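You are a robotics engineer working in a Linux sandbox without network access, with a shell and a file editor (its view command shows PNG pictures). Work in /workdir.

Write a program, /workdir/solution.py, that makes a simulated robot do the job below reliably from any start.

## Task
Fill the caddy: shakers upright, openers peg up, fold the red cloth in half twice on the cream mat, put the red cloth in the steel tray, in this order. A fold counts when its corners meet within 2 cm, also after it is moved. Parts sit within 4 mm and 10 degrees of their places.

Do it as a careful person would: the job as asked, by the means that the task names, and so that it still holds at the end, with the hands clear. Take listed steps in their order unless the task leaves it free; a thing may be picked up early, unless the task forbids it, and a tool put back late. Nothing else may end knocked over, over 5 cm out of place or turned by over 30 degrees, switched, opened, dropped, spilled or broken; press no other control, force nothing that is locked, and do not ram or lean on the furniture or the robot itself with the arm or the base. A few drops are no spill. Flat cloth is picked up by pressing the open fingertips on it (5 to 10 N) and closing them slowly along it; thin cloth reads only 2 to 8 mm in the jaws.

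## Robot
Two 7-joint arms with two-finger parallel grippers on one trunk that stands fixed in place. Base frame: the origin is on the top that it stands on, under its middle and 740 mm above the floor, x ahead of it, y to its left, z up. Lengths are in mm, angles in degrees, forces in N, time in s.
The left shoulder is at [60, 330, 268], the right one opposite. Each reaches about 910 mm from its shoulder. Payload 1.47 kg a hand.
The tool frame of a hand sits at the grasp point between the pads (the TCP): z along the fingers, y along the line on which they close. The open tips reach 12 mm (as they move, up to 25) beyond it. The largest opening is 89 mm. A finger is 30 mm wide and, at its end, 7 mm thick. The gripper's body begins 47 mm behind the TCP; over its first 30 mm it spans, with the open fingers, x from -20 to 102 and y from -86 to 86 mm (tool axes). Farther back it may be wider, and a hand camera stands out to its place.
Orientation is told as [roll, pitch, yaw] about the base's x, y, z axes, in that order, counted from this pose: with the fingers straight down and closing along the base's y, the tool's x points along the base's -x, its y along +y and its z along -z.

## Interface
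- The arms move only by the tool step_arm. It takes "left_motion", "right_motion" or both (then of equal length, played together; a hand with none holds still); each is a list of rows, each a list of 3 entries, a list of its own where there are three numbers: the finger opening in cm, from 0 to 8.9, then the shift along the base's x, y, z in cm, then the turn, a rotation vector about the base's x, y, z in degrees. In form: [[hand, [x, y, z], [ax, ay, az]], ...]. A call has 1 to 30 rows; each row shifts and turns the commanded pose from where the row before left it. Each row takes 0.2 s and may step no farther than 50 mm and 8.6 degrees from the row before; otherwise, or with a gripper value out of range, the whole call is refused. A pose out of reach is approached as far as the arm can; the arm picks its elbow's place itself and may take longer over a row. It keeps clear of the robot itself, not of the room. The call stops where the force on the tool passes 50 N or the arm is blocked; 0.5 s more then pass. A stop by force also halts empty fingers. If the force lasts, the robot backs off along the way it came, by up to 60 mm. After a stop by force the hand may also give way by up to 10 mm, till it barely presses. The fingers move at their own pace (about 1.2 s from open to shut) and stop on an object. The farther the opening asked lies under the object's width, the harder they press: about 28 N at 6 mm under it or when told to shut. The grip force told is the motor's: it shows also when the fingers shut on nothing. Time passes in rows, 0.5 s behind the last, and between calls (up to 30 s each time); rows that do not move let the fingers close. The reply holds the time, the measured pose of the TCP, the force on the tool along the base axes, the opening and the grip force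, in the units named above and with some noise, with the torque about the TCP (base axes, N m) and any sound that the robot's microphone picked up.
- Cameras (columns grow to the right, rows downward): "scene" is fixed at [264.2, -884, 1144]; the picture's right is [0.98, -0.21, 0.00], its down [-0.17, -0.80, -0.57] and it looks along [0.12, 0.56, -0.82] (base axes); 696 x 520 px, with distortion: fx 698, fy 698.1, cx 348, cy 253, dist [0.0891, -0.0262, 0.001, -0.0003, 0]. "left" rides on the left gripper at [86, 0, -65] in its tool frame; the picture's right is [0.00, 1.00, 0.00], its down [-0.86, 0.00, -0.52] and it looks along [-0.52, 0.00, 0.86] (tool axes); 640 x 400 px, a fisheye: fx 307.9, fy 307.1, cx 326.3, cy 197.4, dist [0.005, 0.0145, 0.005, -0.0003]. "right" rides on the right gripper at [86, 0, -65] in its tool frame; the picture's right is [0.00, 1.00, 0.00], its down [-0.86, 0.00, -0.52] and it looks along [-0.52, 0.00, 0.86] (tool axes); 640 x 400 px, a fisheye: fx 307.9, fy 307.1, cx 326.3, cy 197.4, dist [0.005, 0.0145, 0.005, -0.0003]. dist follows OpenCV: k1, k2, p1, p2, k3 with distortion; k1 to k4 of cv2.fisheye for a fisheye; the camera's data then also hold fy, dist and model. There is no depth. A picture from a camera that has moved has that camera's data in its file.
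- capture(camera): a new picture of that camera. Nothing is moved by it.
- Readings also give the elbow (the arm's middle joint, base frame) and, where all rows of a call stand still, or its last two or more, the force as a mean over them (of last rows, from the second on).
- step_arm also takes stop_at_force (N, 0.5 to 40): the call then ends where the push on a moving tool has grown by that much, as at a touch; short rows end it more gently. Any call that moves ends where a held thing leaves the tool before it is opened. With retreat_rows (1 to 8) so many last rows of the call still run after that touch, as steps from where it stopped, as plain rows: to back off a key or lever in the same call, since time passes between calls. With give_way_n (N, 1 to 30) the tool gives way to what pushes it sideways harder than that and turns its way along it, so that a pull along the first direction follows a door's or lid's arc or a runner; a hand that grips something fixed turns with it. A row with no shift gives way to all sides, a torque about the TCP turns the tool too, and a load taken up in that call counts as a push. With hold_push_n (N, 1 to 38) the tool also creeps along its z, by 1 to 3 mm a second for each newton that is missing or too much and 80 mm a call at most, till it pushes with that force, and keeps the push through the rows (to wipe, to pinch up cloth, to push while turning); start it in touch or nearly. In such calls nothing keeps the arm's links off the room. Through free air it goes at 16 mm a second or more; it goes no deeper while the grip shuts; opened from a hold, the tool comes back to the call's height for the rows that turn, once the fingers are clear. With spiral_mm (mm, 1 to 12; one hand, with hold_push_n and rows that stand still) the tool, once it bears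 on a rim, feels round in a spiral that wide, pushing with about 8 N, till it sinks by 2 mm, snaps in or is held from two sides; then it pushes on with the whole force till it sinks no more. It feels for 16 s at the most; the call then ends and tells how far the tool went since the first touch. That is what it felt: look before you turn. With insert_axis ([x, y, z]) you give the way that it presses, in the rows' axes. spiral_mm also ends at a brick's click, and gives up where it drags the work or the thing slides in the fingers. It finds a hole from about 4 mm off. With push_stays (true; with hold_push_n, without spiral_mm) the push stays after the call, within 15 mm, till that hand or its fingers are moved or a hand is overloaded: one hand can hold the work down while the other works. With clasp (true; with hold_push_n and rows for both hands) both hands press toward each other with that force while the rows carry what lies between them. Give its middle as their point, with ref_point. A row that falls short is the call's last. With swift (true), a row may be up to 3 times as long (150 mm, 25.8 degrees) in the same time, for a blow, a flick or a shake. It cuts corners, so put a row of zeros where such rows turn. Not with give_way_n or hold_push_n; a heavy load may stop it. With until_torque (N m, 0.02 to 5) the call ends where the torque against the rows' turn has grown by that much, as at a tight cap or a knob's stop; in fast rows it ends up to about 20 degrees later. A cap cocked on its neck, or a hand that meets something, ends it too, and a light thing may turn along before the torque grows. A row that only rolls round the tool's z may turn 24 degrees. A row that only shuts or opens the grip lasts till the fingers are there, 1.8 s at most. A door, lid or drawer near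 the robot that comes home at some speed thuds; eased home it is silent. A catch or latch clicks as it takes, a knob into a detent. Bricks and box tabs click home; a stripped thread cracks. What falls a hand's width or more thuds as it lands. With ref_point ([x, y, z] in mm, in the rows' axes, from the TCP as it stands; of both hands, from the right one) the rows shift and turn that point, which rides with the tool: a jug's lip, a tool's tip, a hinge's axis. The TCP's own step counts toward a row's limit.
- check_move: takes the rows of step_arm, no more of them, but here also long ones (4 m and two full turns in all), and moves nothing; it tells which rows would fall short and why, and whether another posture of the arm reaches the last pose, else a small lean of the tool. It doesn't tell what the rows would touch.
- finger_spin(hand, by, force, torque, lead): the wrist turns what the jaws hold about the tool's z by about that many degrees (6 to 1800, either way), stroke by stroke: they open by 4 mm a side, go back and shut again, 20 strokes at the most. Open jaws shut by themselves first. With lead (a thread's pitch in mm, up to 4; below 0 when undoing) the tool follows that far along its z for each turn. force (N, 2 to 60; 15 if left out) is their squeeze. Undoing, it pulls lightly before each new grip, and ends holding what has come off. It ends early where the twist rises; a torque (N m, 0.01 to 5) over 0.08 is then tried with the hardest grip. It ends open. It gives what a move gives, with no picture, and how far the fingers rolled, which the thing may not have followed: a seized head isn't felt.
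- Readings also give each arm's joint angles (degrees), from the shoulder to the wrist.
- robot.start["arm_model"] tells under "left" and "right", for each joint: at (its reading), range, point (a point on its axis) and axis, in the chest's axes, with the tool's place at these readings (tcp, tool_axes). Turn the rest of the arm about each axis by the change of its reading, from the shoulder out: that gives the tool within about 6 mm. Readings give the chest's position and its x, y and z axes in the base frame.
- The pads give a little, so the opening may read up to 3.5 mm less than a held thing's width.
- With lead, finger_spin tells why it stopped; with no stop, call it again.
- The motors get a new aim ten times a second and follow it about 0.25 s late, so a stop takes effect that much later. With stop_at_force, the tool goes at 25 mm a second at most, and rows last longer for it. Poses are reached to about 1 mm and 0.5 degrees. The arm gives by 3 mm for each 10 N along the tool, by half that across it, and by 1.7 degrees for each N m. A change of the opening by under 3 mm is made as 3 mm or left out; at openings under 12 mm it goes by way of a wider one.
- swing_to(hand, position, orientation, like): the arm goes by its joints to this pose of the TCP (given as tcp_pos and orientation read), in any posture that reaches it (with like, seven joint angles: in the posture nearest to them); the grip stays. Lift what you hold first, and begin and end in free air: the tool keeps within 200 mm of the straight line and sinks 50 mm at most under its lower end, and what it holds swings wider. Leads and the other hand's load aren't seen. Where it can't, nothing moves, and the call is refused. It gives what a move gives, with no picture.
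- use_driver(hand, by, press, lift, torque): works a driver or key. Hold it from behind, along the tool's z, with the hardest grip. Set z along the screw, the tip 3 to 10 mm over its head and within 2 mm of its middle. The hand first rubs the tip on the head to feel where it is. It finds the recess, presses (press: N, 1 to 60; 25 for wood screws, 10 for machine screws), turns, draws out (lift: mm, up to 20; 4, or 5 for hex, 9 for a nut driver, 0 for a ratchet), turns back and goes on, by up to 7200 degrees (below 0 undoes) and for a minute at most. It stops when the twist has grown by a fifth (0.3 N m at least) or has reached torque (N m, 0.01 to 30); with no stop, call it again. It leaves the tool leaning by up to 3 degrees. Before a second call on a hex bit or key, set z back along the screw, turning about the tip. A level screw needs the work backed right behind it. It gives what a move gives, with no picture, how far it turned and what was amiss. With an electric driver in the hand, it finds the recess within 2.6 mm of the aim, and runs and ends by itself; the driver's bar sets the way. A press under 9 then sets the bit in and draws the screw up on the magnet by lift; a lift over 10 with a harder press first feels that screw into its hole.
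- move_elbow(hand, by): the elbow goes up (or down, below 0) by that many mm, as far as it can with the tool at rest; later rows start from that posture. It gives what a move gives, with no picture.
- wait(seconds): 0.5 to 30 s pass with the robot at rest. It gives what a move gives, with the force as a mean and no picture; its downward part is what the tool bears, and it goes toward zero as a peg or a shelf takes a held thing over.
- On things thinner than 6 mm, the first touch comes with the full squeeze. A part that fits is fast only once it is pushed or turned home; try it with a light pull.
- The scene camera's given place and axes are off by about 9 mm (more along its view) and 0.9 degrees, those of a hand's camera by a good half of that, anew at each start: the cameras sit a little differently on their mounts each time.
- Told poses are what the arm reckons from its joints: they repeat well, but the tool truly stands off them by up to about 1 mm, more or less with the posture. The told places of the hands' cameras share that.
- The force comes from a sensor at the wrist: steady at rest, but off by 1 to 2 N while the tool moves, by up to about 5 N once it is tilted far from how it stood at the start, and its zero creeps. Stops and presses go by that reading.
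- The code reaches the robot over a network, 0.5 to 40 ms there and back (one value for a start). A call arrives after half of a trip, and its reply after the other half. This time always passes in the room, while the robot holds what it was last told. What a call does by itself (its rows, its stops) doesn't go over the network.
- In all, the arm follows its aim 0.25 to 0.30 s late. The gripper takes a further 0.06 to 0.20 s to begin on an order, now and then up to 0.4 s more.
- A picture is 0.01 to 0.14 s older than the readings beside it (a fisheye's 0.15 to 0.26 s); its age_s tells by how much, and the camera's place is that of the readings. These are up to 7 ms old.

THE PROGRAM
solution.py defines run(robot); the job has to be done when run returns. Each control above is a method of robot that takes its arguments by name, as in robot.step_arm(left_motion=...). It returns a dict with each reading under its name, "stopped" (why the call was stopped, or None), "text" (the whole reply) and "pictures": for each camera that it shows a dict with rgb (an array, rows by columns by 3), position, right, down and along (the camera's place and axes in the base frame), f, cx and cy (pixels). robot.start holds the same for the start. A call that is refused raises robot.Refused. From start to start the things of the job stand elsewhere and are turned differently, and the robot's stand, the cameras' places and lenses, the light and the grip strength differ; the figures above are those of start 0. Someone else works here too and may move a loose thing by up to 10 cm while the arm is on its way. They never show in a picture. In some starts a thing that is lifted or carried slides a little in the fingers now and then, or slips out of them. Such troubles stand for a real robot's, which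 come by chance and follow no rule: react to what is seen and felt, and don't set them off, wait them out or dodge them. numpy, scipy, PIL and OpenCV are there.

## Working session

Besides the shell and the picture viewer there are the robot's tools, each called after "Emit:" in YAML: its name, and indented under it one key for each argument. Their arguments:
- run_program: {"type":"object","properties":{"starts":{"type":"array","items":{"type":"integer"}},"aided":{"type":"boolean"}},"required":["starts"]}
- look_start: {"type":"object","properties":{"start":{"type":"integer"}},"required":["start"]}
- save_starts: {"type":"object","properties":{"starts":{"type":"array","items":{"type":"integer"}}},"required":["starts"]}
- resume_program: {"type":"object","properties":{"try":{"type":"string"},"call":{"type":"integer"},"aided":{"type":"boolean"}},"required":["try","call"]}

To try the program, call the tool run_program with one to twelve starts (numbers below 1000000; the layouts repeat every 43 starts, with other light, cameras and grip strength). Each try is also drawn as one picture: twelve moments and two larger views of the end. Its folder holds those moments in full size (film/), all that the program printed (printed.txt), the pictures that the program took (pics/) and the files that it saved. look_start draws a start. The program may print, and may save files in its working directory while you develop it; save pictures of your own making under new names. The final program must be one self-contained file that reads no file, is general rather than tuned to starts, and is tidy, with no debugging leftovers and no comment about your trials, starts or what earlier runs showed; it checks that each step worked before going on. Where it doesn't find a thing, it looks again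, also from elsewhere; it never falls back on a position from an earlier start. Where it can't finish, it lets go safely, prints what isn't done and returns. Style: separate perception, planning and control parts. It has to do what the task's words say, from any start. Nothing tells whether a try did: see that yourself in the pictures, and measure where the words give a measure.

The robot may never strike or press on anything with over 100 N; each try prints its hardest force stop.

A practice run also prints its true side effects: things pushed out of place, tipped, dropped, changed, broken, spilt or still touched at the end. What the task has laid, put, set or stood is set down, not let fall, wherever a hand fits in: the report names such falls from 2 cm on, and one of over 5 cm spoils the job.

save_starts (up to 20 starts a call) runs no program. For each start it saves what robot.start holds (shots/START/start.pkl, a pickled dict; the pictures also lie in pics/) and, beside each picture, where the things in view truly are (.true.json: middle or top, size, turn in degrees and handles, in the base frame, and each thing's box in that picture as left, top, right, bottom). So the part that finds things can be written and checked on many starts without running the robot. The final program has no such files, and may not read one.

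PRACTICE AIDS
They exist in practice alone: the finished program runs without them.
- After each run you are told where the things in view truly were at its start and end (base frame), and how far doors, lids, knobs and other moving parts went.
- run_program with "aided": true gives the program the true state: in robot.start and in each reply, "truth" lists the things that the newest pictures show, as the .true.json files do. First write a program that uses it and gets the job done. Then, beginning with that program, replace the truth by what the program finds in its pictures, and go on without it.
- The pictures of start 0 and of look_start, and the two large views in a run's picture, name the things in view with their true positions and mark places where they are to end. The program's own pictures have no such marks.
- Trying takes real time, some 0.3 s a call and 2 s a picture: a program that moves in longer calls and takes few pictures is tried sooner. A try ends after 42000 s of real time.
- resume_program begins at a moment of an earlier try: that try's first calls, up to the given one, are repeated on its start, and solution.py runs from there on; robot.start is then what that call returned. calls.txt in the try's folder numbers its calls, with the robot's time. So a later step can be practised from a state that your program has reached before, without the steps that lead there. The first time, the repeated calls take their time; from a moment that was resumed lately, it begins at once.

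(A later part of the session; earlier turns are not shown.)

```bash
cd /workdir; cat src/37_fold.py src/40_rig.py src/50_scout.py
```

```text
# ---------------------------------------------------------------- planning: the cloth

SIDES = ("right", "left")
CLOTH_HOVER = 150.0
PINCH_HEIGHT = 35.0      # of the TCP, with the open fingertips just over the cloth
LET_GO = 25.0            # the opening at which the fingers leave the cloth


@dataclass(frozen=True)
class Fold:
    """One fold. Both hands pinch up the line that halves the cloth and lift it until the halves
    hang side by side; then they lay it down, with the crease ahead. Pairs are (right, left)."""
    turn: float          # the direction of laying, from the mat's long side
    flap: float          # the length of each half
    ends: tuple          # where the crease may end, along that direction from the mat's middle
    insets: tuple        # of the pinches from the cloth's edge
    leads: tuple         # of the pinches ahead of the halving line; a half that falls short needs more
    opening: float
    force: float
    brush: float         # how far the hands go on while the hanging ends touch down
    drag: float          # how far they draw the ends over the mat after that
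    lean: float          # of the fingers when they lay the crease down
    aside: float         # how far to their sides the hands get ready


FOLDS = (Fold(0.0, 191.0, (160.0, 120.0, 80.0, 185.0, 40.0), (22.0, 22.0), (-1.0, -4.0), 48.0, 7.0, 35.0, 0.0, 15.0, 50.0),
         Fold(-90.0, 141.0, (90.0, 125.0, 50.0, 10.0), (15.0, 18.0), (-4.0, -4.0), 60.0, 16.0, 60.0, 10.0, 10.0, 130.0))


@dataclass(frozen=True)
class Stroke:
    """What one hand does with the cloth. `joints` is its posture at `ready`."""
    ready: Pose
    joints: np.ndarray
    pinch: Pose
    carry: list          # from the pinch to where it lets go
    leave: list


def tips_at(place, yaw, tilt=0.0, roll=0.0):
    """The pose with the shut fingertips at a place."""
    return Pose(place, yaw, tilt, roll).carrying(UP * tip_reach(0), place)


def checked_stroke(arm, room, poses, swing):
    """The stroke of (ready, pinch, carry, leave) and the balls that cover the arm along it, or None."""
    ready, pinch, carry, leave = poses
    (joints,), (slack,) = arm.postures([ready], swing)
    way = [ready, pinch.at_height(CLOTH_HOVER), pinch, *carry, *leave, ready]
    way = [pose for start, goal in zip(way, way[1:]) for pose in (start.towards(goal, 0.5), goal)]
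    path = arm.follow(joints, way) if slack > 5 else []
    if len(path) < len(way) or arm.slack(path).min() < 5 or clearances(arm, room, way, path, LET_GO).min() < 4:
        return None
    balls = np.concatenate([placed_balls(way, hand_balls(LET_GO)), arm.link_balls(path)], axis=1)
    return Stroke(arm.wound(ready, joints), joints, pinch, carry, leave), balls


def fold_poses(fold, pinch, yaw, direction, shift, aside):
    """The poses (ready, pinch, carry, leave) of a hand that brings the crease `shift` ahead."""
    def tips(ahead, height, lean=0.0):
        return tips_at(level(pinch + heading(direction) * ahead, height), yaw, roll=lean * np.sign(wrap(yaw - direction)))

    top = shift - fold.flap - fold.brush - fold.drag
    carry = [tips(0, 40), tips(top, fold.flap + 15), tips(top + fold.brush, fold.flap - 15),
             tips(shift - 20, 22, fold.lean), tips(shift, 14, fold.lean)]
    leave = [tips(shift + 25, 34, fold.lean), tips(shift + 25, CLOTH_HOVER - 25)]
    return Pose(level(pinch + aside, CLOTH_HOVER + 30), yaw), Pose(level(pinch, PINCH_HEIGHT), yaw), carry, leave


def apart(balls, others):
    gaps = np.linalg.norm(balls[:, :, None, :3] - others[:, None, :, :3], axis=-1)
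    return (gaps - balls[:, :, None, 3] - others[:, None, :, 3]).min()


def plan_hands(arms, room, ends, fold, shift):
    """The strokes that lay the line between two ends down `shift` ahead of where it is, or None."""
    crease = bearing(ends[1] - ends[0])
    flips = (0, 180) if np.linalg.norm(ends[1] - ends[0]) > 250 else (0,)
    options = sorted(itertools.product(flips, (0, 8, -8), WIDE_SWINGS),
                     key=lambda option: option[0] / 100 + abs(option[1]) / 4 + abs(option[2]) / 30)
    strokes = []
    for i, (side, inward) in enumerate(zip(SIDES, (1, -1))):
        pinch = ends[i] + heading(crease) * inward * fold.insets[i] + heading(crease - 90) * fold.leads[i]
        aside = heading(room.mat.angle - 90 * inward) * fold.aside
        found = (checked_stroke(arms[side], room, fold_poses(fold, pinch, crease + 180 * i + flip + twist,
                                                             crease - 90, shift, aside), swing)
                 for flip, twist, swing in options)
        strokes.append(list(itertools.islice(filter(None, found), 5)))
        if not strokes[-1]:
            return None
    for (right, right_balls), (left, left_balls) in itertools.product(*strokes):
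        if apart(right_balls, left_balls) > 5:
            return {"right": right, "left": left}
    return None


def plan_fold(arms, room, cloth, fold, *later):
    """The strokes of both hands for a fold that leaves the later folds possible, or None."""
    ends = cloth.halving(room.mat.angle + fold.turn + 90)
    direction = bearing(ends[1] - ends[0]) - 90
    for end in fold.ends:
        shift = end - (ends.mean(axis=0) - room.mat.middle) @ heading(direction)
        strokes = plan_hands(arms, room, ends, fold, shift)
        box = Placed(ends.mean(axis=0) + heading(direction) * (shift - fold.flap / 2), direction)
        size = (fold.flap, np.linalg.norm(ends[1] - ends[0]))
        folded = Cloth(box.corners(size), Grid(box.middle, size, 2.0, direction).points.reshape(-1, 3))
        if strokes is not None and (not later or plan_fold(arms, room, folded, *later) is not None):
            return strokes
    return None


@dataclass(frozen=True)
class Haul:
    """How the right hand draws the folded cloth into the tray by the middle of its crease."""
    inset: float = 22.0
    opening: float = 60.0
    force: float = 8.0
    height: float = 35.0     # of the fingertips on the way
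    beyond: float = 30.0     # how far past the tray's middle they go


HAUL = Haul()


def plan_haul(arm, room, cloth):
    """The stroke that draws the cloth into the tray, or None."""
    ends = cloth.halving(room.mat.angle - 90)
    out, into = bearing(ends[1] - ends[0]), room.mat.angle - 90 + wrap(2 * (room.tray.angle - room.mat.angle)) / 2
    pinch, goal = ends[1] - heading(out) * HAUL.inset, room.tray.middle + heading(into) * HAUL.beyond
    handles = np.array([pinch, pinch + heading(bearing(goal - pinch) + 25) * 70, goal - heading(into) * 170, goal])
    shares = np.linspace(0, 1, 13)[:, None]
    curve = np.hstack([(1 - shares) ** 3, 3 * shares * (1 - shares) ** 2, 3 * shares ** 2 * (1 - shares), shares ** 3]) @ handles
    courses = np.array([wrap(bearing(step) - out) for step in np.diff(curve, axis=0)])
    for tilt, swing, turn in itertools.product((0, 10, 20), WIDE_SWINGS, (90, -90)):
        yaw = out + turn
        yaws = yaw + np.r_[courses[:-1] * np.minimum(np.arange(1, 12) / 4, 0.8), wrap(into - out)]
        tilts = shares[1:, 0] ** 2 * tilt * np.sign(heading(yaw) @ (arm.shoulder - goal))     # for more reach
        carry = [tips_at(level(pinch, HAUL.height - 10), yaw),
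                 *(tips_at(level(place, HAUL.height), *angles) for place, *angles in zip(curve[1:], yaws, tilts))]
        carry.append(carry[-1].at_height(TRAY_RIM + 22))
        leave = [carry[-1].moved(heading(into) * 12 + UP * 25), carry[-1].at_height(CLOTH_HOVER - 30)]
        poses = Pose(level(pinch, CLOTH_HOVER + 30), yaw), Pose(level(pinch, PINCH_HEIGHT), yaw), carry, leave
        if (found := checked_stroke(arm, replace(room, tray=None), poses, swing)) is not None:
            return {"right": found[0]}
    return None


# ---------------------------------------------------------------- control: the arms

class Rig:
    """The two arms. A path is a list of poses; `paths` holds one of equal length for each hand."""

    def __init__(self, robot):
        self.robot = robot
        self.state = robot.start
        self.arms = {side: Arm(robot.start, side) for side in SIDES}
        self.opening = {side: min(self.width(side), WIDEST) for side in SIDES}

    def joints(self, side):
        return np.array(self.state[f"{side}_joint angles"], float)

    def width(self, side):
        return self.state[f"{side}_width"]

    def pose(self, side):
        roll, tilt, yaw = self.state[f"{side}_orientation"]
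        pose = Pose(np.array(self.state[f"{side}_tcp_pos"], float), yaw, tilt, roll)
        return self.arms[side].wound(pose, self.joints(side))

    def _call(self, control, **arguments):
        try:
            self.state = getattr(self.robot, control)(**arguments)
        except self.robot.Refused as refusal:
            raise Failure(f"a move was refused: {refusal}") from refusal
        return self.state["stopped"]

    def _row(self, side, start=None, goal=None):
        if start is None:
            return [self.opening[side] / 10, [0.0] * 3, [0.0] * 3]
        return [self.opening[side] / 10, ((goal.point - start.point) / 10).tolist(), start.turn_to(goal).tolist()]

    def _rows(self, paths, step):
        rows, poses = {side: [] for side in paths}, {side: self.pose(side) for side in paths}
        for goals in zip(*paths.values()):
            goals = {side: replace(goal, yaw=poses[side].yaw + wrap(goal.yaw - poses[side].yaw))
                     for side, goal in zip(paths, goals)}
            count = max(row_count(poses[side], goal, np.linalg.norm(goal.point - poses[side].point) / step, 8.5)
                        for side, goal in goals.items())
            for side, goal in goals.items():
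                between = [poses[side].towards(goal, k / count) for k in range(count + 1)]
                rows[side] += [self._row(side, *pair) for pair in zip(between, between[1:])]
            poses = goals
        return rows

    def _play(self, rows, **options):
        """Plays rows, 30 a call; tells why they were stopped, if they were."""
        for first in range(0, len(next(iter(rows.values()))), 30):
            motions = {f"{side}_motion": rows[side][first:first + 30] for side in rows}
            if stopped := self._call("step_arm", **motions, **options):
                return stopped
        return None

    def move(self, paths, opening=None, step=49.0, still=0):
        """Moves through the free air and checks that the hands got there."""
        if opening is not None:
            self.opening.update(dict.fromkeys(paths, opening))
        rows = self._rows(paths, step)
        if stopped := self._play({side: rows[side] + [self._row(side)] * still for side in rows}):
            raise Failure(f"a move was stopped: {stopped}")
        for side, path in paths.items():
            pose = self.pose(side)
            if np.linalg.norm(pose.point - path[-1].point) > 12 or np.linalg.norm(pose.turn_to(path[-1])) > 5:
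                raise Failure(f"the {side} hand fell short of its goal")

    def rise(self, side, height):
        pose = self.pose(side)
        if pose.point[2] < height - 5:
            self.move({side: [pose.at_height(height)]}, step=35.0)

    def feel(self, side, path, force, step=5.0):
        """Moves slowly until the hand meets something; tells whether it did."""
        return self._play(self._rows({side: path}, step), stop_at_force=force) is not None

    def press(self, sides, force, rows, then_open_to=None):
        """Presses along the fingers for some rows, and keeps pressing while the fingers move."""
        motions = {side: [self._row(side)] * rows for side in sides}
        if then_open_to is not None:
            self.opening.update(dict.fromkeys(sides, then_open_to))
            motions = {side: [*motions[side], self._row(side)] for side in sides}
        return self._play(motions, hold_push_n=force)

    def grip(self, sides, opening):
        self.opening.update(dict.fromkeys(sides, opening))
        self._play({side: [self._row(side)] for side in sides})

    def swing(self, side, pose, posture):
        if stopped := self._call("swing_to", hand=side, position=pose.point.tolist(), like=posture.tolist(),
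                                 orientation=[float(wrap(angle)) for angle in (pose.roll, pose.tilt, pose.yaw)]):
            raise Failure(f"a move was stopped: {stopped}")

    def settle(self, side, posture):
        """Brings the arm into a posture while the tool stays where it is; in stages, if that is far."""
        pose, joints = self.pose(side), self.joints(side)
        if abs(joints - posture).max() > 10:
            for swing in np.linspace(joints[2], posture[2], 2 + int(abs(joints - posture)[:3].max() / 60))[1:-1]:
                (between,), (slack,) = self.arms[side].postures([pose], swing)
                if slack > 3:
                    self.swing(side, pose, between)
            self.swing(side, pose, posture)

    def travel(self, side, room, goal, posture, opening=None):
        """Goes round everything in the room to a pose, and ends there in the given posture."""
        arm = self.arms[side]
        way = plan_travel(arm, room, self.pose(side), self.joints(side), goal, max(self.opening[side], opening or 0))
        if way is None:
            raise Failure(f"the {side} hand has no clear way")
        while len(arm.follow(self.joints(side), way)) < len(way) > 4:
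            self.settle(side, arm.postures([self.pose(side)])[0][0])
            self.move({side: way[:4]})
            way = way[4:]
        self.move({side: way}, opening, still=1)
        self.settle(side, posture)


# ---------------------------------------------------------------- control: looking

PARK = Pose(np.array([280.0, 290.0, 330.0]), 300.0)          # of the left hand
# The place of the right hand's camera and the hand's yaw for the first views of the table.
OVERVIEWS = (((350.0, -250.0, 420.0), 180.0), ((300.0, -250.0, 400.0), 90.0))
# What it looks at when these do not show everything.
SEARCH_TARGETS = ((450, -330, 0), (200, -230, 0), (300, -480, 0), (420, -30, 0), (200, 50, 0), (550, -180, 0))


class Scout:
    """Looks with the right hand's camera and keeps `room` up to date."""

    def __init__(self, rig):
        self.rig = rig
        self.arm = rig.arms["right"]
        self.room = Room()
        self.mount = np.zeros(6)
        self.table = None

    def shoot(self):
        return self.rig.robot.capture(camera="right")["pictures"]["right"]

    def look(self):
        return Picture(self.shoot(), self.mount, self.table)

    def look_at(self, target, distance, yaws=range(0, 360, 15), aims=(0, 15)):
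        """A picture of the target from the best pose that the hand can get to."""
        start, joints = self.rig.pose("right"), self.rig.joints("right")
        for pose, posture in plan_looks(self.arm, self.room, target, distance, yaws, aims)[:12]:
            if plan_travel(self.arm, self.room, start, joints, pose, self.rig.opening["right"]) is not None:
                self.rig.travel("right", self.room, pose, posture)
                return self.look()
        raise Failure("there is no place to look from")

    def park_left(self):
        start = self.rig.pose("left")
        raised = start.at_height(max(start.point[2], PARK.point[2]))
        self.rig.move({"left": [raised, replace(raised, point=PARK.point, yaw=raised.yaw + 60)]})
        self.rig.swing("left", PARK, self.rig.arms["left"].postures([PARK])[0][0])

    def unwind(self):
        """Turns the right hand away from the end of its wrist's range."""
        start = self.rig.pose("right")
        turn = self.arm.sense * np.clip(self.rig.joints("right")[6], -80, 80)
        self.rig.move({"right": [replace(start, yaw=start.yaw + turn)]})

    def overviews(self):
        shots = []
        for place, yaw in OVERVIEWS:
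            pose = Pose(np.zeros(3), yaw, CAMERA_LEAN).carrying(CAMERA, np.array(place))
            (posture,), _ = self.arm.postures([pose])
            self.rig.travel("right", self.room, self.arm.wound(pose, posture), posture)
            shots.append(self.shoot())
        return shots

    def search(self, pictures, find, what):
        """What find(pictures) gives, with pictures from elsewhere added until it gives something."""
        for target in SEARCH_TARGETS:
            if (found := find(pictures)) is not None:
                return found
            try:
                pictures.append(self.look_at(np.array(target, float), 380.0))
            except Failure as failure:
                print(f"A look was left out: {failure}")
        if (found := find(pictures)) is None:
            raise Failure(f"{what} was not found")
        return found

    def survey(self):
        """Finds the mat, calibrates the camera on the cloth and then finds everything else."""
        self.park_left()
        self.unwind()
        shots = self.overviews()
        self.table = table_colour(shots)
        pictures = [Picture(shot, self.mount, self.table) for shot in shots]
        self.find_surroundings(pictures)
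        middle = self.room.mat.middle
        azimuth = bearing(middle - self.arm.shoulder)
        for distance, turn in ((240.0, 60), (380.0, 150), (240.0, 240)):
            pictures.append(self.look_at(middle, distance, yaws=azimuth + turn + np.array([0, -15, 15, -30, 30])))
        self.mount = calibrate_mount([picture.shot for picture in pictures[-3:]], shots, self.table, middle)
        pictures = [Picture(picture.shot, self.mount, self.table) for picture in pictures]
        self.find_surroundings(pictures)
        self.find_parts(pictures)

    def find_surroundings(self, pictures):
        room = self.room
        room.mat = self.search(pictures, lambda seen: find_sheet(seen, ["cream", "cloth"], MAT_SIZE, MAT_TOP), "the mat")
        room.wall = find_wall(pictures, room.mat)
        room.tray = self.search(pictures, lambda seen: find_sheet(seen, ["steel"], TRAY_SIZE, TRAY_RIM - 2), "the tray")

    def find_parts(self, pictures):
        """Finds the caddy and the parts that are not in it yet."""
        room = self.room
        room.caddy = self.search(pictures, lambda seen: find_caddy(seen, room.filled), "the caddy")
        wanted = [kind for hole, (kind, _, _) in enumerate(HOLES) if hole not in room.filled]
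        loose = []
        for kind in dict.fromkeys(wanted):
            def enough(seen):
                parts = find_parts(seen, kind, room.floor)
                return parts[:wanted.count(kind)] if len(parts) >= wanted.count(kind) else None

            loose += self.search(pictures, enough, f"the {kind.name}")
        room.loose = tuple(loose)

    def check_caddy(self):
        """Looks into the caddy and notes which of its holes are filled."""
        room = self.room
        picture = self.look_at(room.caddy.middle, 270.0, yaws=room.caddy.angle + np.arange(0, 360, 30))
        fitted, share = fit_caddy([picture], room.caddy, room.filled)
        guesses = [fitted] if share > 0.6 else [room.caddy, fitted, find_caddy([picture], room.filled) or fitted]
        room.caddy = max(guesses, key=lambda caddy: len(filled_holes(picture, caddy)))
        room.filled = filled_holes(picture, room.caddy)
        print("  check", round(share, 2), sorted(room.filled))
        return picture

    def find_parts_anew(self):
        """Looks for the caddy and the parts again, first where the hand is."""
        pictures = []
        try:
            pictures.append(self.look_at(level(self.rig.pose("right").point, 0), 300.0))
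        except Failure as failure:
            print(f"A look was left out: {failure}")
        pictures += [Picture(shot, self.mount, self.table) for shot in self.overviews()]
        self.room.caddy = self.search(pictures, lambda seen: find_caddy(seen, self.room.filled), "the caddy")
        self.find_parts([*pictures, self.check_caddy()])
```

```bash
cd /workdir; cat src/60_caddy.py src/70_cloth.py dev/r3.py dev/r1.py dev/build.sh dev/spy.py
```

```text
# ---------------------------------------------------------------- control: filling the caddy

RIGHT = ("right",)
DEPTH = CADDY_TOP - CADDY_FLOOR
# Where the hole is felt for, along and across the hand: a part may have slid in the fingers.
PROBES = ((0, 0), (2, 0), (-2, 0), (4, 0), (-4, 0), (0, 1.6), (0, -1.6), (6, 0), (-6, 0))


class CaddyFiller:
    """Puts the shakers and then the openers into their holes with the right hand."""

    def __init__(self, rig, scout):
        self.rig, self.scout, self.room, self.arm = rig, scout, scout.room, rig.arms["right"]
        self.load = None        # the held part, in the tool frame
        self.missed = None      # the part that last seemed gone at the look just before the grip

    def fill(self):
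        for attempt in range(14):
            try:
                if attempt:
                    self.rig.rise("right", HOVER)
                    self.scout.find_parts_anew()
                while len(self.room.filled) < len(HOLES):
                    self.move_part()
                self.scout.check_caddy()
                if len(self.room.filled) == len(HOLES):
                    return
                print("! A part is not in its hole: looking for it.")
            except Failure as failure:
                print(f"! Looking again, because {failure}.")
        raise Failure("not every part got into its hole")

    def move_part(self):
        hole, part, goal, transfer = self.approach()
        self.take(part, transfer.grip)
        try:
            if goal.in_caddy:
                self.insert(hole, transfer.seat)
                self.room.filled |= {hole}
            else:
                self.set_down(transfer.seat.carrying(self.load.foot, goal.foot))
                self.room.loose += (goal,)
        except Failure:
            if self.holds():
                self.put_back(transfer.grip)
            raise
        finally:
            self.release()

    def choose(self):
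        """The next hole, its part, where that goes now and how. Shakers come before openers."""
        goals = {hole: seated(self.room.caddy, hole) for hole in range(len(HOLES)) if hole not in self.room.filled}
        holes = sorted(goals, key=lambda hole: np.linalg.norm(goals[hole].foot - self.arm.shoulder))
        for openers in (False, True):
            jobs = [(hole, part) for hole in holes for part in self.room.loose
                    if part.kind is goals[hole].kind and (part.kind is OPENER) == openers]
            for hole, part in jobs:
                if (transfer := plan_transfer(self.arm, self.room, part, goals[hole])) is not None:
                    return hole, part, goals[hole], transfer
            for hole, part in jobs:
                if (shunt := plan_shunt(self.arm, self.room, part, goals[hole])) is not None:
                    return hole, part, *shunt
        raise Failure(f"the hand cannot get at the {goals[holes[0]].kind.name}")

    def approach(self):
        """Brings the open hand over the next part and measures it from there."""
        for _ in range(4):
            hole, part, goal, transfer = self.choose()
            self.rig.travel("right", self.room, transfer.grip.at_height(HOVER), transfer.joints, transfer.opening)
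            seen = self.measure(part)
            print("  seen", part.kind.name, part.foot.round(1), seen and (seen.foot.round(1), round(float(bearing(seen.axis) - bearing(part.axis)), 1)))
            if seen is None:
                break
            self.room.loose = (*self.room.without(part).loose, seen)
            turn = wrap(bearing(seen.axis) - bearing(part.axis))
            if np.linalg.norm(seen.middle - part.middle) < 8 and abs(turn) < 12:
                grip = grip_on(seen, transfer.grip.yaw + turn, transfer.grip.tilt)
                return hole, seen, goal, replace(transfer, grip=grip)
        raise Failure(f"the {part.kind.name} is not where it was")

    def measure(self, part):
        """Measures a part from here and, if a glare spoils that, from beside here."""
        hover = self.rig.pose("right")
        asides = [hover.moved(heading(hover.yaw + turn) * 60) for turn in (90, -90, 0, 180)]
        pictures = [self.scout.look()]
        seen = measure_part(pictures, part)
        for pose in [pose for pose in asides if passable(self.arm, self.room, self.rig.joints("right"), straight(
                hover, pose), self.rig.opening["right"], 10.0) is not None][:2]:
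            if seen is None:
                self.rig.move({"right": [pose]}, still=1)
                pictures.append(self.scout.look())
                seen = measure_part(pictures, part)
        return seen

    def holds(self):
        return self.load is not None and -4.5 < self.rig.width("right") - 2 * self.load.kind.radius < 2.5

    def take(self, part, grip):
        rig = self.rig
        rig.move({"right": [grip.at_height(HOVER), grip.moved(UP * (45 if part.upright else 25))]}, still=1)
        seen, score = fit_part([self.scout.look()], part, (4.0, 2.0))
        print("  again", round(score, 2), (seen.middle - part.middle).round(1))
        found_again = self.missed is not None and np.linalg.norm(self.missed.middle - part.middle) < 4
        if not found_again and (score < 0.25 or np.linalg.norm(seen.middle - part.middle) > 9):
            self.missed = part
            raise Failure(f"the {part.kind.name} has moved")
        if rig.feel("right", [grip, grip], 9.0):
            raise Failure(f"the fingers met something on the way to the {part.kind.name}")
        rig.grip(RIGHT, 2 * part.kind.radius - 8)
        self.load = part.held_in(rig.pose("right"))
        if not self.holds():
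            self.release()
            raise Failure(f"the {part.kind.name} is not between the fingers")
        self.room.loose = self.room.without(part).loose

    def carry(self, plan_way, seat):
        room = replace(self.room, allowance=1.5)
        way = plan_way(self.arm, room, self.load, self.rig.pose("right"), self.rig.joints("right"), seat)
        if way is None:
            raise Failure(f"there is no clear way for the {self.load.kind.name}")
        self.rig.move({"right": way}, still=2)
        if not self.holds():
            raise Failure(f"the {self.load.kind.name} slipped out of the fingers")

    def sight(self, hole, seat):
        """Carries the part to where its hole is in view, and tells the seat as measured from there."""
        room = self.room
        for _ in range(3):
            seat = seat.carrying(self.load.foot, seated(room.caddy, hole).foot)
            self.carry(plan_sighting, seat)
            pictures, held = [self.scout.look()], [self.load.carried_by(self.rig.pose("right"))]
            caddy, share = fit_caddy(pictures, room.caddy, room.filled, held)
            print("  caddy", caddy.middle.round(1), round(caddy.angle, 1), "share", round(share, 2), "shift", (seated(caddy, hole).foot - seated(room.caddy, hole).foot).round(1))
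            if share > 0.55:
                room.caddy = caddy
                return seat.carrying(self.load.foot, seated(caddy, hole).foot)
            if (caddy := find_caddy(pictures, room.filled, held)) is None:
                break
            seat, room.caddy = replace(seat, yaw=seat.yaw + wrap(caddy.angle - room.caddy.angle)), caddy
        raise Failure("the caddy is not where it was")

    def insert(self, hole, seat):
        """Lowers the held part to the floor of its hole, and tries beside there if it meets the rim."""
        rig = self.rig
        seat = self.sight(hole, seat)
        self.carry(plan_lowering, seat)
        for along, across in PROBES:
            aim = seat.moved(heading(seat.yaw) * along + heading(seat.yaw + 90) * across)
            rig.move({"right": [aim.at_height(rig.pose("right").point[2])]})
            if self.sinks(aim) or self.sinks(aim):
                print("  inserted", hole, (rig.pose("right").point - seat.point).round(1))
                return
            print("! rim", hole, along, across, (rig.pose("right").point - seat.point).round(1))
            rig.move({"right": [rig.pose("right").moved(UP * 6)]})
        raise Failure(f"the {self.load.kind.name} does not go into its hole")

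    def sinks(self, seat):
        """Lowers the held part until it meets something; tells whether that is the floor of its hole."""
        heights = [*np.arange(DEPTH + 8, DEPTH - 5, -1.7), *np.arange(DEPTH - 8, 3, -4.0), *np.arange(3, -6, -2.0)]
        now = self.rig.pose("right").point[2] - seat.point[2]
        self.rig.feel("right", [seat.moved(UP * height) for height in heights if height < now], 4.0)
        if not self.holds():
            raise Failure(f"the {self.load.kind.name} slipped out of the fingers")
        return self.rig.pose("right").point[2] < seat.point[2] + DEPTH / 2

    def set_down(self, seat):
        self.carry(plan_lowering, seat)
        self.rig.feel("right", [seat.moved(UP * 10), seat.moved(-UP * 3)], 4.0, step=3.0)

    def put_back(self, grip):
        """Sets the held part down where it was, or else right under the hand."""
        try:
            self.set_down(grip)
        except Failure:
            self.rig.feel("right", [self.rig.pose("right").at_height(20.0)], 4.0)

    def release(self):
        """Lets go and draws the fingers back and up."""
        width, self.load = 2 * self.load.kind.radius, None
        pose = self.rig.pose("right").moved(UP * 1.0)
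        self.rig.move({"right": [pose]})
        self.rig.grip(RIGHT, max(width, self.rig.width("right")) + 9)
        self.rig.move({"right": [pose.moved(-pose.axes[:, 2] * 25)]}, step=25.0)
        self.rig.rise("right", HOVER)


# ---------------------------------------------------------------- control: folding the cloth

class ClothFolder:
    """Folds the cloth twice with both hands and draws it into the tray with the right one."""

    def __init__(self, rig, scout):
        self.rig, self.scout, self.room = rig, scout, scout.room
        self.cloth = None

    def measure(self, near, folds):
        """Looks at the cloth, which lies near a place and has been folded so many times."""
        distance, turn, height = ((450.0, 90, CLOTH_TOP), (350.0, 0, 9.0), (300.0, 90, 11.0))[folds]
        pictures = [self.scout.look_at(near, distance, self.room.mat.angle + turn + np.array([0, 180, -15, 15, 165, 195]), (15,))]
        self.cloth = self.scout.search(pictures, lambda seen: find_cloth(seen, near, height), "the cloth")
        print("  cloth", self.room.mat.local(self.cloth.corners).round(1).tolist(), self.cloth.size(self.room.mat.angle).round(1))

    def fold(self, number):
        fold = FOLDS[number]
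        strokes = plan_fold(self.rig.arms, self.room, self.cloth, *FOLDS[number:])
        if strokes is None:
            raise Failure("the hands cannot get at the cloth")
        self.work(strokes, fold.opening, fold.force)
        (posture,), _ = self.rig.arms["left"].postures([PARK])
        self.rig.travel("left", self.room, self.rig.arms["left"].wound(PARK, posture), posture)
        crease = np.mean([stroke.carry[-1].point for stroke in strokes.values()], axis=0)
        self.measure(level(crease - heading(self.room.mat.angle + fold.turn) * fold.flap / 2, 0), number + 1)

    def haul(self):
        strokes = plan_haul(self.rig.arms["right"], self.room, self.cloth)
        if strokes is None:
            raise Failure("the hand cannot bring the cloth to the tray")
        self.work(strokes, HAUL.opening, HAUL.force)
        self.measure(level(self.room.tray.middle, 0), 2)

    def work(self, strokes, opening, force):
        """Pinches the cloth up, carries it and lets it go."""
        rig = self.rig

        def move(path_of, **options):
            rig.move({side: path_of(stroke) for side, stroke in strokes.items()}, **options)

        for side, stroke in strokes.items():
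            rig.travel(side, self.room, stroke.ready, stroke.joints, opening)
        self.probe(strokes)
        move(lambda stroke: [stroke.pinch.at_height(CLOTH_HOVER), stroke.pinch.moved(UP * 35)])
        move(lambda stroke: [stroke.pinch], step=20.0)
        rig.press(strokes, force, 4, then_open_to=13.0)
        rig.grip(strokes, 0.0)
        move(lambda stroke: stroke.carry[:1], step=15.0, still=1)
        move(lambda stroke: stroke.carry[1:], step=28.0)
        rig.grip(strokes, LET_GO)
        move(lambda stroke: stroke.leave[:1], step=16.0)
        move(lambda stroke: [*stroke.leave[1:], stroke.ready][:len(strokes)], step=35.0)

    def probe(self, strokes):
        pass


def cloth_truth(room):
    t=[t for t in SPY.truth if t['name']=='red cloth']
    if not t: return None
    o=np.array(t[0]['own_corners'],float); o=np.c_[o[:,:2],np.zeros(4)]
    return room.mat.local(o), t[0]
class DevFolder(ClothFolder):
    def measure(self,near,folds):
        super().measure(near,folds); c,t=cloth_truth(self.room); self.stage=getattr(self,'stage',-1)+1
        print('  TRUE',self.stage,c.round(1).tolist(),'top',t['top_z'],'centre',self.room.mat.local(np.array(t['centre'])).round(0) if 'centre' in t else '')
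        pickle.dump(dict(v=VARIANT,c=c,seen=self.room.mat.local(self.cloth.corners),t=t,mat=(self.room.mat.middle,self.room.mat.angle),tray=self.room.mat.local(self.room.tray.middle)),open(f'stage{self.stage}.pkl','wb'))
    def probe(self,strokes):
        rows={}
        for side,k in strokes.items():
            way=[self.rig.pose(side),k.pinch.at_height(CLOTH_HOVER),k.pinch,*k.carry,*k.leave]
            rows[side+'_motion']=[self.rig._row(side,a,b) for a,b in zip(way,way[1:])]
        r=self.rig.robot._r.check_move(**rows); print('  CHECK',r['text'][:300].replace('\n',' / '),[k for k in r if k not in('text',)][:8])
def run(robot):
    global FOLDS,HAUL,VARIANT
    VARIANT=v=VAR[tuple(robot.start['left_tcp_pos'])]; print(v)
    FOLDS=(replace(FOLDS[0],**v.get('f1',{})),replace(FOLDS[1],**v.get('f2',{}))); HAUL=replace(HAUL,**v.get('h',{}))
    rig = Rig(robot); scout = Scout(rig)
    scout.find_parts=lambda pictures: setattr(scout.room,'caddy',find_caddy(pictures))
    scout.survey()
    pickle.dump((scout.mount, scout.table), open('mount.pkl','wb'))
    f=DevFolder(rig,scout); f.measure(level(scout.room.mat.middle,0),0); f.fold(0); f.fold(1); f.haul()
    print('Done', rig.state['time'])


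def run(robot):
    rig = Rig(robot); scout = Scout(rig)
    scout.survey()
    print(scout.room, scout.mount.round(2))
    pickle.dump((scout.mount, scout.table), open('mount.pkl','wb'))
    CaddyFiller(rig, scout).fill()
    print('Done caddy', rig.state['time'])
#!/bin/bash
# build.sh run-file : dev build
cd /workdir; cat $(ls src/*.py | grep -v 90_) "$@" dev/spy.py > solution.py; python3 -c "import ast;ast.parse(open('solution.py').read())"


import sys, time, pickle, traceback
class Spy:
    """Development only: logs every call and keeps the truth away from the program."""
    def __init__(s, robot):
        s._r=robot; s.start=robot.start; s.Refused=robot.Refused; s.n=0; s.truth=robot.start.get('truth') or []; s.log=[]; s.last=robot.start
    def __getattr__(s, name):
        f=getattr(s._r,name)
        def call(**kw):
            t=time.time(); s.n+=1
            opts={k:(np.round(v,2).tolist() if isinstance(v,(list,float)) else v) for k,v in kw.items() if not k.endswith('_motion')}
            try: r=f(**kw)
            except s.Refused as e:
                print(f'#{s.n} {name} REFUSED {e}'); raise
            s.log.append((s.n,name,kw,{k:v for k,v in r.items() if k!='pictures'}))
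            if name=='capture':
                s.truth=r.get('truth') or s.truth; print(f'#{s.n} capture {kw["camera"]}')
                for t in r.get('truth') or []:
                    if t['name']=='red cloth' and SHOW_CLOTH: print('   CLOTH',np.array(t['own_corners']).astype(int).tolist(),'top',t['top_z'])
            elif name=='check_move': print(f'#{s.n} check', {k:v for k,v in r.items() if k not in('pictures','truth')})
            else:
                s.last=r; hs=[h for h in('left','right') if h+'_motion' in kw or kw.get('hand')==h] or ['right']
                rows=len(kw.get(hs[0]+'_motion',[])); note=[l for l in r['text'].split('\n') if l and not l.startswith(('left_','right_','time','chest','left joints','right joints','stopped'))]
                print(f"#{s.n} [{r['time']:.1f}] {name}{rows or ''} {opts or ''} "+' | '.join(f"{h[0]} p{r[h+'_tcp_pos']} o{r[h+'_orientation']} F{r[h+'_wrist_force']} w{r[h+'_width']} g{r[h+'_finger_force']} j{np.round(r[h+'_joint angles']).astype(int).tolist()}" for h in hs)+f" ({time.time()-t:.0f}s)"+(f" STOP {r['stopped'][:75]}" if r['stopped'] else '')+(f" NOTE {note}" if note else ''))
            return r
        return call
SHOW_CLOTH=False
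_run=run
def run(robot):
    global SPY
    out=sys.stdout; sys.stdout=open('out.txt','w',buffering=1); SPY=Spy(robot)
    try: _run(SPY)
    except BaseException: traceback.print_exc(file=sys.stdout); print("!! "+traceback.format_exc().strip().split("\n")[-1])
    finally:
        pickle.dump(SPY.log,open('log.pkl','wb')); sys.stdout.close(); sys.stdout=out
        print(''.join(l for l in open('out.txt') if l.startswith(('Done','Not done','!')))[:500])
```

```bash
cd /workdir; cat dev/e10.py dev/var.py dev/mock.py; cat tools/load.py tools/st.py tools/gr.py tools/ed.py
```

```text
def truth_now(rig,cams=('scene',)):
    for c in cams: rig.robot.capture(camera=c)
    t=[t for t in SPY.truth if t['name']=='red cloth'][0]
    return t
STAGE=[]
def stage(rig,room,tag,cams=('scene',)):
    t=truth_now(rig,cams); o=np.array(t['own_corners'],float); c=room.mat.local(o)
    print('  TRUE',tag,np.c_[c,o[:,2]].round().astype(int).tolist(),'hull',room.mat.local(np.array(t['corners'],float)).round().astype(int).tolist(),'top',t['top_z'])
    STAGE.append(dict(tag=tag,c=c,z=o[:,2],t=t,w=[rig.width(s) for s in SIDES],tips=[room.mat.local(rig.pose(s).to_base(UP*25)) for s in SIDES],hull=room.mat.local(np.array(t['corners'],float)),tray=room.tray and room.tray.local(o))); pickle.dump(dict(v=VARIANT,S=STAGE),open('stages.pkl','wb'))
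    return o*(1,1,0),np.array(t['corners'],float)*(1,1,0)
def ready(rig,room,side,pose,opening,lean=None,then=None):
    arm=rig.arms[side]
    for swing in WIDE_SWINGS:
        (j,),(s,)=arm.postures([pose],swing)
        if s>20: break
    if lean is not None: j=arm.follow(arm.leaning(then,lean),straight(then,then.at_height(150),20)+straight(then.at_height(150),pose))[-1]
    rig.travel(side,room,arm.wound(pose,j),j,opening)
def sweep(rig,ways,opening,force,pace=4.0):
    """ways: side -> unit vector toward the finger that stays"""
    n=int(np.ceil((opening-13)/pace)); rows={}
    for side,d in ways.items():
        rows[side]=[[opening/10,[0,0,0],[0,0,0]]]*5
        for k in range(1,n+1): rows[side].append([(opening-(opening-13)*k/n)/10,(d*(opening-13)/n/20+UP*1e-3).tolist(),[0,0,0]])
        rows[side]+= [[0.0,(d*0.2+UP*1e-3).tolist(),[0,0,0]]]*2
        rig.opening[side]=0.0
    rig._play(rows,hold_push_n=force)
def shift(rig,vs,n):
    rig._play({s:[[rig.opening[s]/10,(v/n/10).tolist(),[0,0,0]]]*n for s,v in vs.items()})
def go(rig,paths,step,opening=None):
    if opening is not None: rig.opening.update(dict.fromkeys(paths,opening))
    if s:=rig._play(rig._rows(paths,step)): raise Failure(s)
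def leaned(place,yaw,direction,lean): return tips_at(place,yaw,roll=lean*np.sign(wrap(yaw-direction)))
def fold1(rig,room,o):
    L,R=(o[0]+o[3])/2,(o[1]+o[2])/2; cr=bearing(L-R); d=heading(cr-90); f=FOLDS[0]
    P={'right':R+heading(cr)*15+d*1,'left':L-heading(cr)*28+d*4}; yaw={'right':cr,'left':cr+180}
    sh=VARIANT.get('end',160)-((L+R)/2-room.mat.middle)@d
    K={s:fold_poses(f,P[s],yaw[s],cr-90,sh,heading(cr)*(50 if s=='left' else -50)) for s in SIDES}
    side=-heading(cr)*(((L+R)/2-room.mat.middle)@heading(cr)+12)
    K={s:(*K[s][:2],[K[s][2][0]]+[p.moved(side) for p in K[s][2][1:]],[p.moved(side) for p in K[s][3]]) for s in SIDES}
    for s in SIDES: ready(rig,room,s,K[s][0],48.0)
    go(rig,{s:[K[s][1].moved(UP*35)] for s in SIDES},45); go(rig,{s:[K[s][1]] for s in SIDES},20)
    rig.press(SIDES,7.0,4,then_open_to=13.0); rig.opening.update(dict.fromkeys(SIDES,0.0))
    shift(rig,{s:UP*0.3 for s in SIDES},3); shift(rig,{s:UP*32 for s in SIDES},3)
    go(rig,{s:K[s][2][1:] for s in SIDES},28); rig.grip(SIDES,25.0)
    go(rig,{s:K[s][3][:1] for s in SIDES},16); go(rig,{s:K[s][3][1:] for s in SIDES},35)
def ends(room,o,k):
    far=k[np.argsort(room.mat.local(k)[:,0])[2:]]; far=far[np.argsort(room.mat.local(far)[:,1])]
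    return {'right':(o[1]+o[2])/2,'left':far[0]},{'right':(o[0]+o[3])/2,'left':far[1]}
def fold2(rig,room,o,k,v):
    global AXES
    a=v.get('a',30); op=a+v.get('gap',10); A,B=ends(room,o,k); lean=v.get('lean',15); over=v.get('over',4); rad=v.get('rad',.95); dx=v.get('dx',-3)
    ang=bearing(B['right']-A['right']); d=heading(ang); x=heading(ang-90); AXES=x,d
    ins={'right':x*v.get('ir',20),'left':A['left']-A['right']-x*v.get('il',18)}; yaw={'right':ang-90,'left':ang+90}; A=A['right']
    def at(s,place,h,lean): return tips_at(level(place+ins[s],h),yaw[s],0,lean*np.sign(wrap(yaw[s]-ang)))
    start={s:at(s,A+d*(a-op/2),11,-v.get('roll',8)) for s in SIDES}
    ready(rig,room,'right',Pose(level(start['right'].point-d*50,180),yaw['right']-20),op,-12,start['right']); ready(rig,room,'left',Pose(level(start['left'].point+d*60,170),yaw['left']),op)
    go(rig,{s:[start[s].at_height(110),start[s].moved(UP*30)] for s in SIDES},45); go(rig,{s:[start[s]] for s in SIDES},20); stage(rig,room,'pre')
    sweep(rig,{s:d for s in SIDES},op,v.get('F',6)); shift(rig,{s:UP*0.3 for s in SIDES},2)
    shift(rig,{s:UP*27 for s in SIDES},3); o,k=stage(rig,room,'l0',('right',))
    tip=level(rig.pose('right').to_base(UP*25),0); B=(o[0]+o[3])/2; p=283-((B-tip)@d+5); STAGE[-1].update(a=a,p=p)
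    p=float(np.clip(p,14,40)) if v.get('usep') else 18.0; R=141.5-p
    def arc(s,angle,r,lean): return at(s,B-d*(141.5+r*np.cos(np.radians(angle)))+x*dx*angle/180,8+r*np.sin(np.radians(angle)),lean)
    go(rig,{s:[arc(s,t,R*rad*f,lean*max(t-60,0)/70) for t,f in((35,1.03),(60,1),(90,.95),(115,.93),(135,.95))] for s in SIDES},28)
    o,k=stage(rig,room,'top',('right',))
    if v.get('aim',1): B=(o[0]+o[3])/2
    go(rig,{s:[at(s,B-d*(p+8-over)+x*dx,34,lean)] for s in SIDES},20)
    o,k=stage(rig,room,'near',('right',))
    go(rig,{s:[at(s,B-d*(p-over)+x*dx,v.get('z',15),lean)] for s in SIDES},12); rig.grip(SIDES,25.0); stage(rig,room,'open',('right',))
    go(rig,{s:[at(s,B+d*12+x*dx,18,0)] for s in SIDES},12); shift(rig,{s:UP*110 for s in SIDES},3)
    go(rig,{'left':[rig.pose('left').moved(d*150+UP*60)]},49)
    go(rig,{'right':[Pose(level(B+x*70-d*70,220),yaw['right'])]},49,60.0)
def haul(rig,room,o,k,v):
    loc=room.mat.local(k); near=k[np.argsort(loc[:,1])[:2]]; near=near[np.argsort(room.mat.local(near)[:,0])]
    tipc=o[3]+AXES[0]*189-AXES[1]*140; print('  closed',room.mat.local(tipc).round(),room.mat.local(near[1]).round()); ang=bearing(o[3]-tipc); d=heading(ang); a=v.get('a',46); into=room.tray.angle-36.4-10
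    op=a+8; yaw=ang+90; pinch=tipc+d*(a-2); start=leaned(level(tipc+d*(a-8)/2,17),yaw,ang,-v.get('roll',2)); way=d
    goal=room.tray.middle+heading(into)*(120-a)
    ready(rig,room,'right',start.at_height(180),op)
    go(rig,{'right':[start.moved(UP*35)]},45); go(rig,{'right':[start]},20)
    sweep(rig,{'right':way},op,v.get('F',5),5.0); shift(rig,{'right':UP*0.3},2); shift(rig,{'right':UP*15},2); o,k=stage(rig,room,'hlift',('right',))
    pinch=level(rig.pose('right').to_base(UP*25),0); p=float(np.clip(235-np.linalg.norm(o[3]-pinch),15,55)); goal=room.tray.middle+heading(into)*(120-p); print('  HAULP',p); STAGE[-1]['hp']=p
    h1,a2,h2=v.get('c',(200,-10,200))
    handles=np.array([pinch,pinch+heading(room.mat.angle-95)*h1,goal-heading(room.mat.angle+a2)*h2,goal]); u=np.linspace(0,1,19)[:,None]
    curve=np.hstack([(1-u)**3,3*u*(1-u)**2,3*u**2*(1-u),u**3])@handles
    t=pinch+d*150; yaws=[]
    for q in curve[1:]: t=q-unit(q-t)*150; yaws.append(yaw+wrap(bearing(t-q)-ang))
    yaws=np.array(yaws)+np.linspace(0,1,18)**3*v.get('twist',10)
    path=[tips_at(level(p,v.get('z',35)),y) for p,y in zip(curve[1:],yaws)]; path.append(path[-1].at_height(v.get('zend',32)))
    def outward(p,t):
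        R=Rotation.from_rotvec(heading(bearing(p.point-rig.arms['right'].shoulder)-90)*t,degrees=True).as_matrix()@p.axes@np.diag([-1.,1,-1])
        r,ti,y=Rotation.from_matrix(R).as_euler('xyz',degrees=True); return tips_at(p.to_base(UP*25),y,ti,r)
    path=[outward(p,t) for p,t in zip(path,np.r_[np.linspace(0,1,18)**3,1]*12)]
    go(rig,{'right':path},45); stage(rig,room,'hdown',('right',)); rig.grip(['right'],25.0)
    shift(rig,{'right':heading(into)*6+UP*25},2); shift(rig,{'right':UP*150-heading(into)*100},4)
def run(robot):
    global VARIANT
    VARIANT=v=VAR[tuple(robot.start['left_tcp_pos'])]; print(v); rig=Rig(robot); T={t['name']:t for t in robot.start['truth']}
    room=Room(mat=Placed(level(T['cream mat']['top'],0),T['cream mat']['yaw']+90)); scout=Scout(rig); scout.park_left(); scout.unwind()
    o=np.array(T['red cloth']['own_corners'],float)*(1,1,0); tray=Placed(level(T['steel tray']['centre'],0),T['steel tray']['yaw'])
    fold1(rig,room,o); o,k=stage(rig,room,'f1',('right',))
    fold2(rig,room,o,k,v['f2']); o,k=stage(rig,room,'f2',('right',)); room.tray=tray
    haul(rig,room,o,k,v['h']); stage(rig,room,'h',('right',))
    print('Done',rig.state['time'])
import pickle,sys
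def write(table,out='/workdir/dev/_var.py'):
    V={tuple(pickle.load(open(f'/workdir/shots/{s}/start.pkl','rb'))['left_tcp_pos']):dict(v,start=s) for s,v in table.items()}
    assert len(V)==len(table); open(out,'w').write('\nVAR='+repr(V)+'\n'); print(list(table))
"""A kinematic stand-in for the robot, to catch slips in the code before a real try."""
import sys,os,json,glob,pickle,numpy as np
from scipy.spatial.transform import Rotation
class Mock:
    class Refused(Exception): pass
    def __init__(s,start,G,cloths):
        s.start=pickle.load(open(f'/workdir/shots/{start}/start.pkl','rb')); s.G=G
        t=json.load(open(glob.glob(f'/workdir/shots/{start}/**/*scene.true.json',recursive=True)[0])); s.T=t if isinstance(t,list) else t['things']
        s.start['truth']=s.T; s.st={k:v for k,v in s.start.items() if k!='pictures'}; s.arms={h:G['Arm'](s.start,h) for h in('left','right')}; s.cloths=cloths; s.pinches=0
        s.st.update(text='',stopped=None); s.cmd={}
    def pose(s,h):
        r,t,y=s.st[h+'_orientation']; return s.G['Pose'](np.array(s.st[h+'_tcp_pos'],float),y,t,r)
    def put(s,h,p,j):
        s.st[h+'_tcp_pos']=p.point.round(1).tolist(); s.st[h+'_orientation']=[round(float(x),1) for x in(p.roll,p.tilt,p.yaw)]; s.st[h+'_joint angles']=j.round(1).tolist()
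    def step_arm(s,**kw):
        s.st=dict(s.st); s.pinches+='hold_push_n' in kw and len(kw['right_motion'])!=6
        for h in('left','right'):
            rows=kw.get(h+'_motion')
            if not rows: continue
            assert 1<=len(rows)<=30; p=s.pose(h); j=np.array(s.st[h+'_joint angles'],float)
            for w,d,r in rows:
                assert 0<=w<=8.9 and np.linalg.norm(d)<=5 and (np.linalg.norm(r)<=8.6),(w,d,r)
                R=Rotation.from_rotvec(r,degrees=True).as_matrix()@p.axes@np.diag([-1.,1,-1]); a,b,c=Rotation.from_matrix(R).as_euler('xyz',degrees=True)
                p=s.G['Pose'](p.point+np.array(d)*10,c,b,a); (j,),(ok,)=s.arms[h]._solve(j[None],[p],np.ones(7),6)
                if not ok or s.arms[h].slack(j)<0: print('MOCK short',h,p,j.round())
            s.put(h,p,j); s.st[h+'_width']=max(w*10,4.5)
        s.st['time']+=len(rows or kw['left_motion'])*.2+.5
        return s.st
    def swing_to(s,hand,position,orientation,like):
        s.st=dict(s.st); s.put(hand,s.G['Pose'](np.array(position),*orientation[::-1]),np.array(like)); return s.st
    def capture(s,camera):
        m=[t for t in s.T if t['name']=='cream mat'][0]; M=s.G['Placed'](np.array(m['top'],float),m['yaw']+90)
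        own,hull=s.cloths[0 if s.pinches<2 or (s.pinches==2 and s.st['right_width']<10) else 1]; f=lambda c:M.at(*np.array(c,float).T).tolist()
        return dict(pictures={},truth=[dict(name='red cloth',own_corners=f(own),corners=f(hull),top_z=19)])
CL=[([(-35,141),(-33,-141),(-31,-141),(-27,141)],[(-35,141),(-33,-141),(160,-141),(160,141)]),([(-35,141),(-33,141),(-31,141),(-27,141)],[(-35,141),(-33,0),(160,0),(160,141)])]
if __name__=='__main__':
    os.makedirs('/tmp/mock',exist_ok=True); os.chdir('/tmp/mock')
    for st in sys.argv[1:]:
        G={}; exec(open('/workdir/solution.py').read(),G); G['run'](Mock(int(st),G,CL)); print(st,[l[:150] for l in open('out.txt') if l.startswith('MOCK')][:3])
import sys,glob,json,pickle,cv2,numpy as np,os
G={}
exec(''.join(open(f).read() for f in sorted(glob.glob('/workdir/src/*.py'))),G)
def shot(path):
    j=json.load(open(path.replace('.png','.json'))); j['rgb']=cv2.imread(path)[...,::-1].copy(); return j
def pic(run,n,cam='right'):
    m,t=pickle.load(open(f'/workdir/runs/{run}/mount.pkl','rb')); return G['Picture'](shot(f'/workdir/runs/{run}/pics/{int(n):03d}_{cam}.png'),m,t)
def pics(run,cam='right'): return sorted(int(os.path.basename(f)[:3]) for f in glob.glob(f'/workdir/runs/{run}/pics/*_{cam}.png'))[1:]
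globals().update({k:v for k,v in G.items() if not k.startswith('__')})
import sys,glob,pickle,numpy as np,itertools
tags=sys.argv[2].split(',') if len(sys.argv)>2 else ['f1','f2','h']
for run in sorted(glob.glob(f'runs/{sys.argv[1]}_start*'),key=lambda r:int(r.split('start')[1])):
    try: D=pickle.load(open(run+'/stages.pkl','rb'))
    except Exception: print(run,'-'); continue
    o=run[5:].replace('_start',':')+' '+' / '.join(' '.join(f"{a}{b}" for a,b in x.items()) for k,x in D['v'].items() if isinstance(x,dict))
    for s in D['S']:
        c=s['c']; t=s['tag']
        if t=='lift': o+=f" w{s['w']}"
        if t=='hlift': o+=f" w{s['w'][0]}"
        if t not in tags: continue
        if t=='f1': o+=f" |1 L{(c[0]-c[3]).round().astype(int)} R{(c[1]-c[2]).round().astype(int)}"
        else:
            d=(c-c[3]).round().astype(int); c3=np.c_[c,s['z']]; f=lambda c:max(np.linalg.norm(a-b) for a,b in itertools.combinations(c,2))
            o+=f" |{t} *{f(c):.0f}/{f(c3):.0f}* 0{d[0]} 1{d[1]} 2{d[2]} z{s['z'].astype(int)}"
            if t=='h':
                k=np.array(s['t']['corners'],float); m=np.array(s['t']['own_corners'],float).mean(0); far=k[np.argmax(np.linalg.norm(k-m,axis=1))]-m
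                o+=f" ang{np.degrees(np.arctan2(far[1],far[0])):.0f} at{s['tray'].mean(0).round().astype(int)}"
    print(' '.join(o.replace('[ ','[').replace('[ ','[').split()))
import sys,glob,pickle,numpy as np
for run in sorted(glob.glob(f'runs/{sys.argv[1]}_start*'),key=lambda r:int(r.split('start')[1])):
    D=pickle.load(open(run+'/stages.pkl','rb')); print(run[9:],D['v']['f2']); prev=None
    for s in D['S']:
        c=np.c_[s['c'],s['z']]; t=s['tips'][0]; rel=(c-[*t,0]).round().astype(int)
        if s['tag']=='pre': prev=s
        elif 'p' in s: print(f"   {s['tag']} a{s['a']} p{s['p']:.0f} w{s['w'][0]} c1{rel[1]} c2{rel[2]} pre12{(prev['c'][1]-prev['c'][2]).round()} slide{(s['c'][3]-prev['c'][3]).round()}")
        elif s['tag'] in('top','near') and len(sys.argv)>2: print(f"   {s['tag']} c1{rel[1]} c2{rel[2]} c3{rel[3]}")
        elif s['tag']=='f2': print('   f2',(c-[*c[3,:2],0]).round().astype(int).tolist())
import os
def sub(f,old,new):
    f=next(p for p in (f'/workdir/src/{f}',f'/workdir/src/{f}.py',f'/workdir/{f}',f) if os.path.isfile(p))
    s=open(f).read(); assert s.count(old)==1,(f,s.count(old),old[:60]); open(f,'w').write(s.replace(old,new))
```

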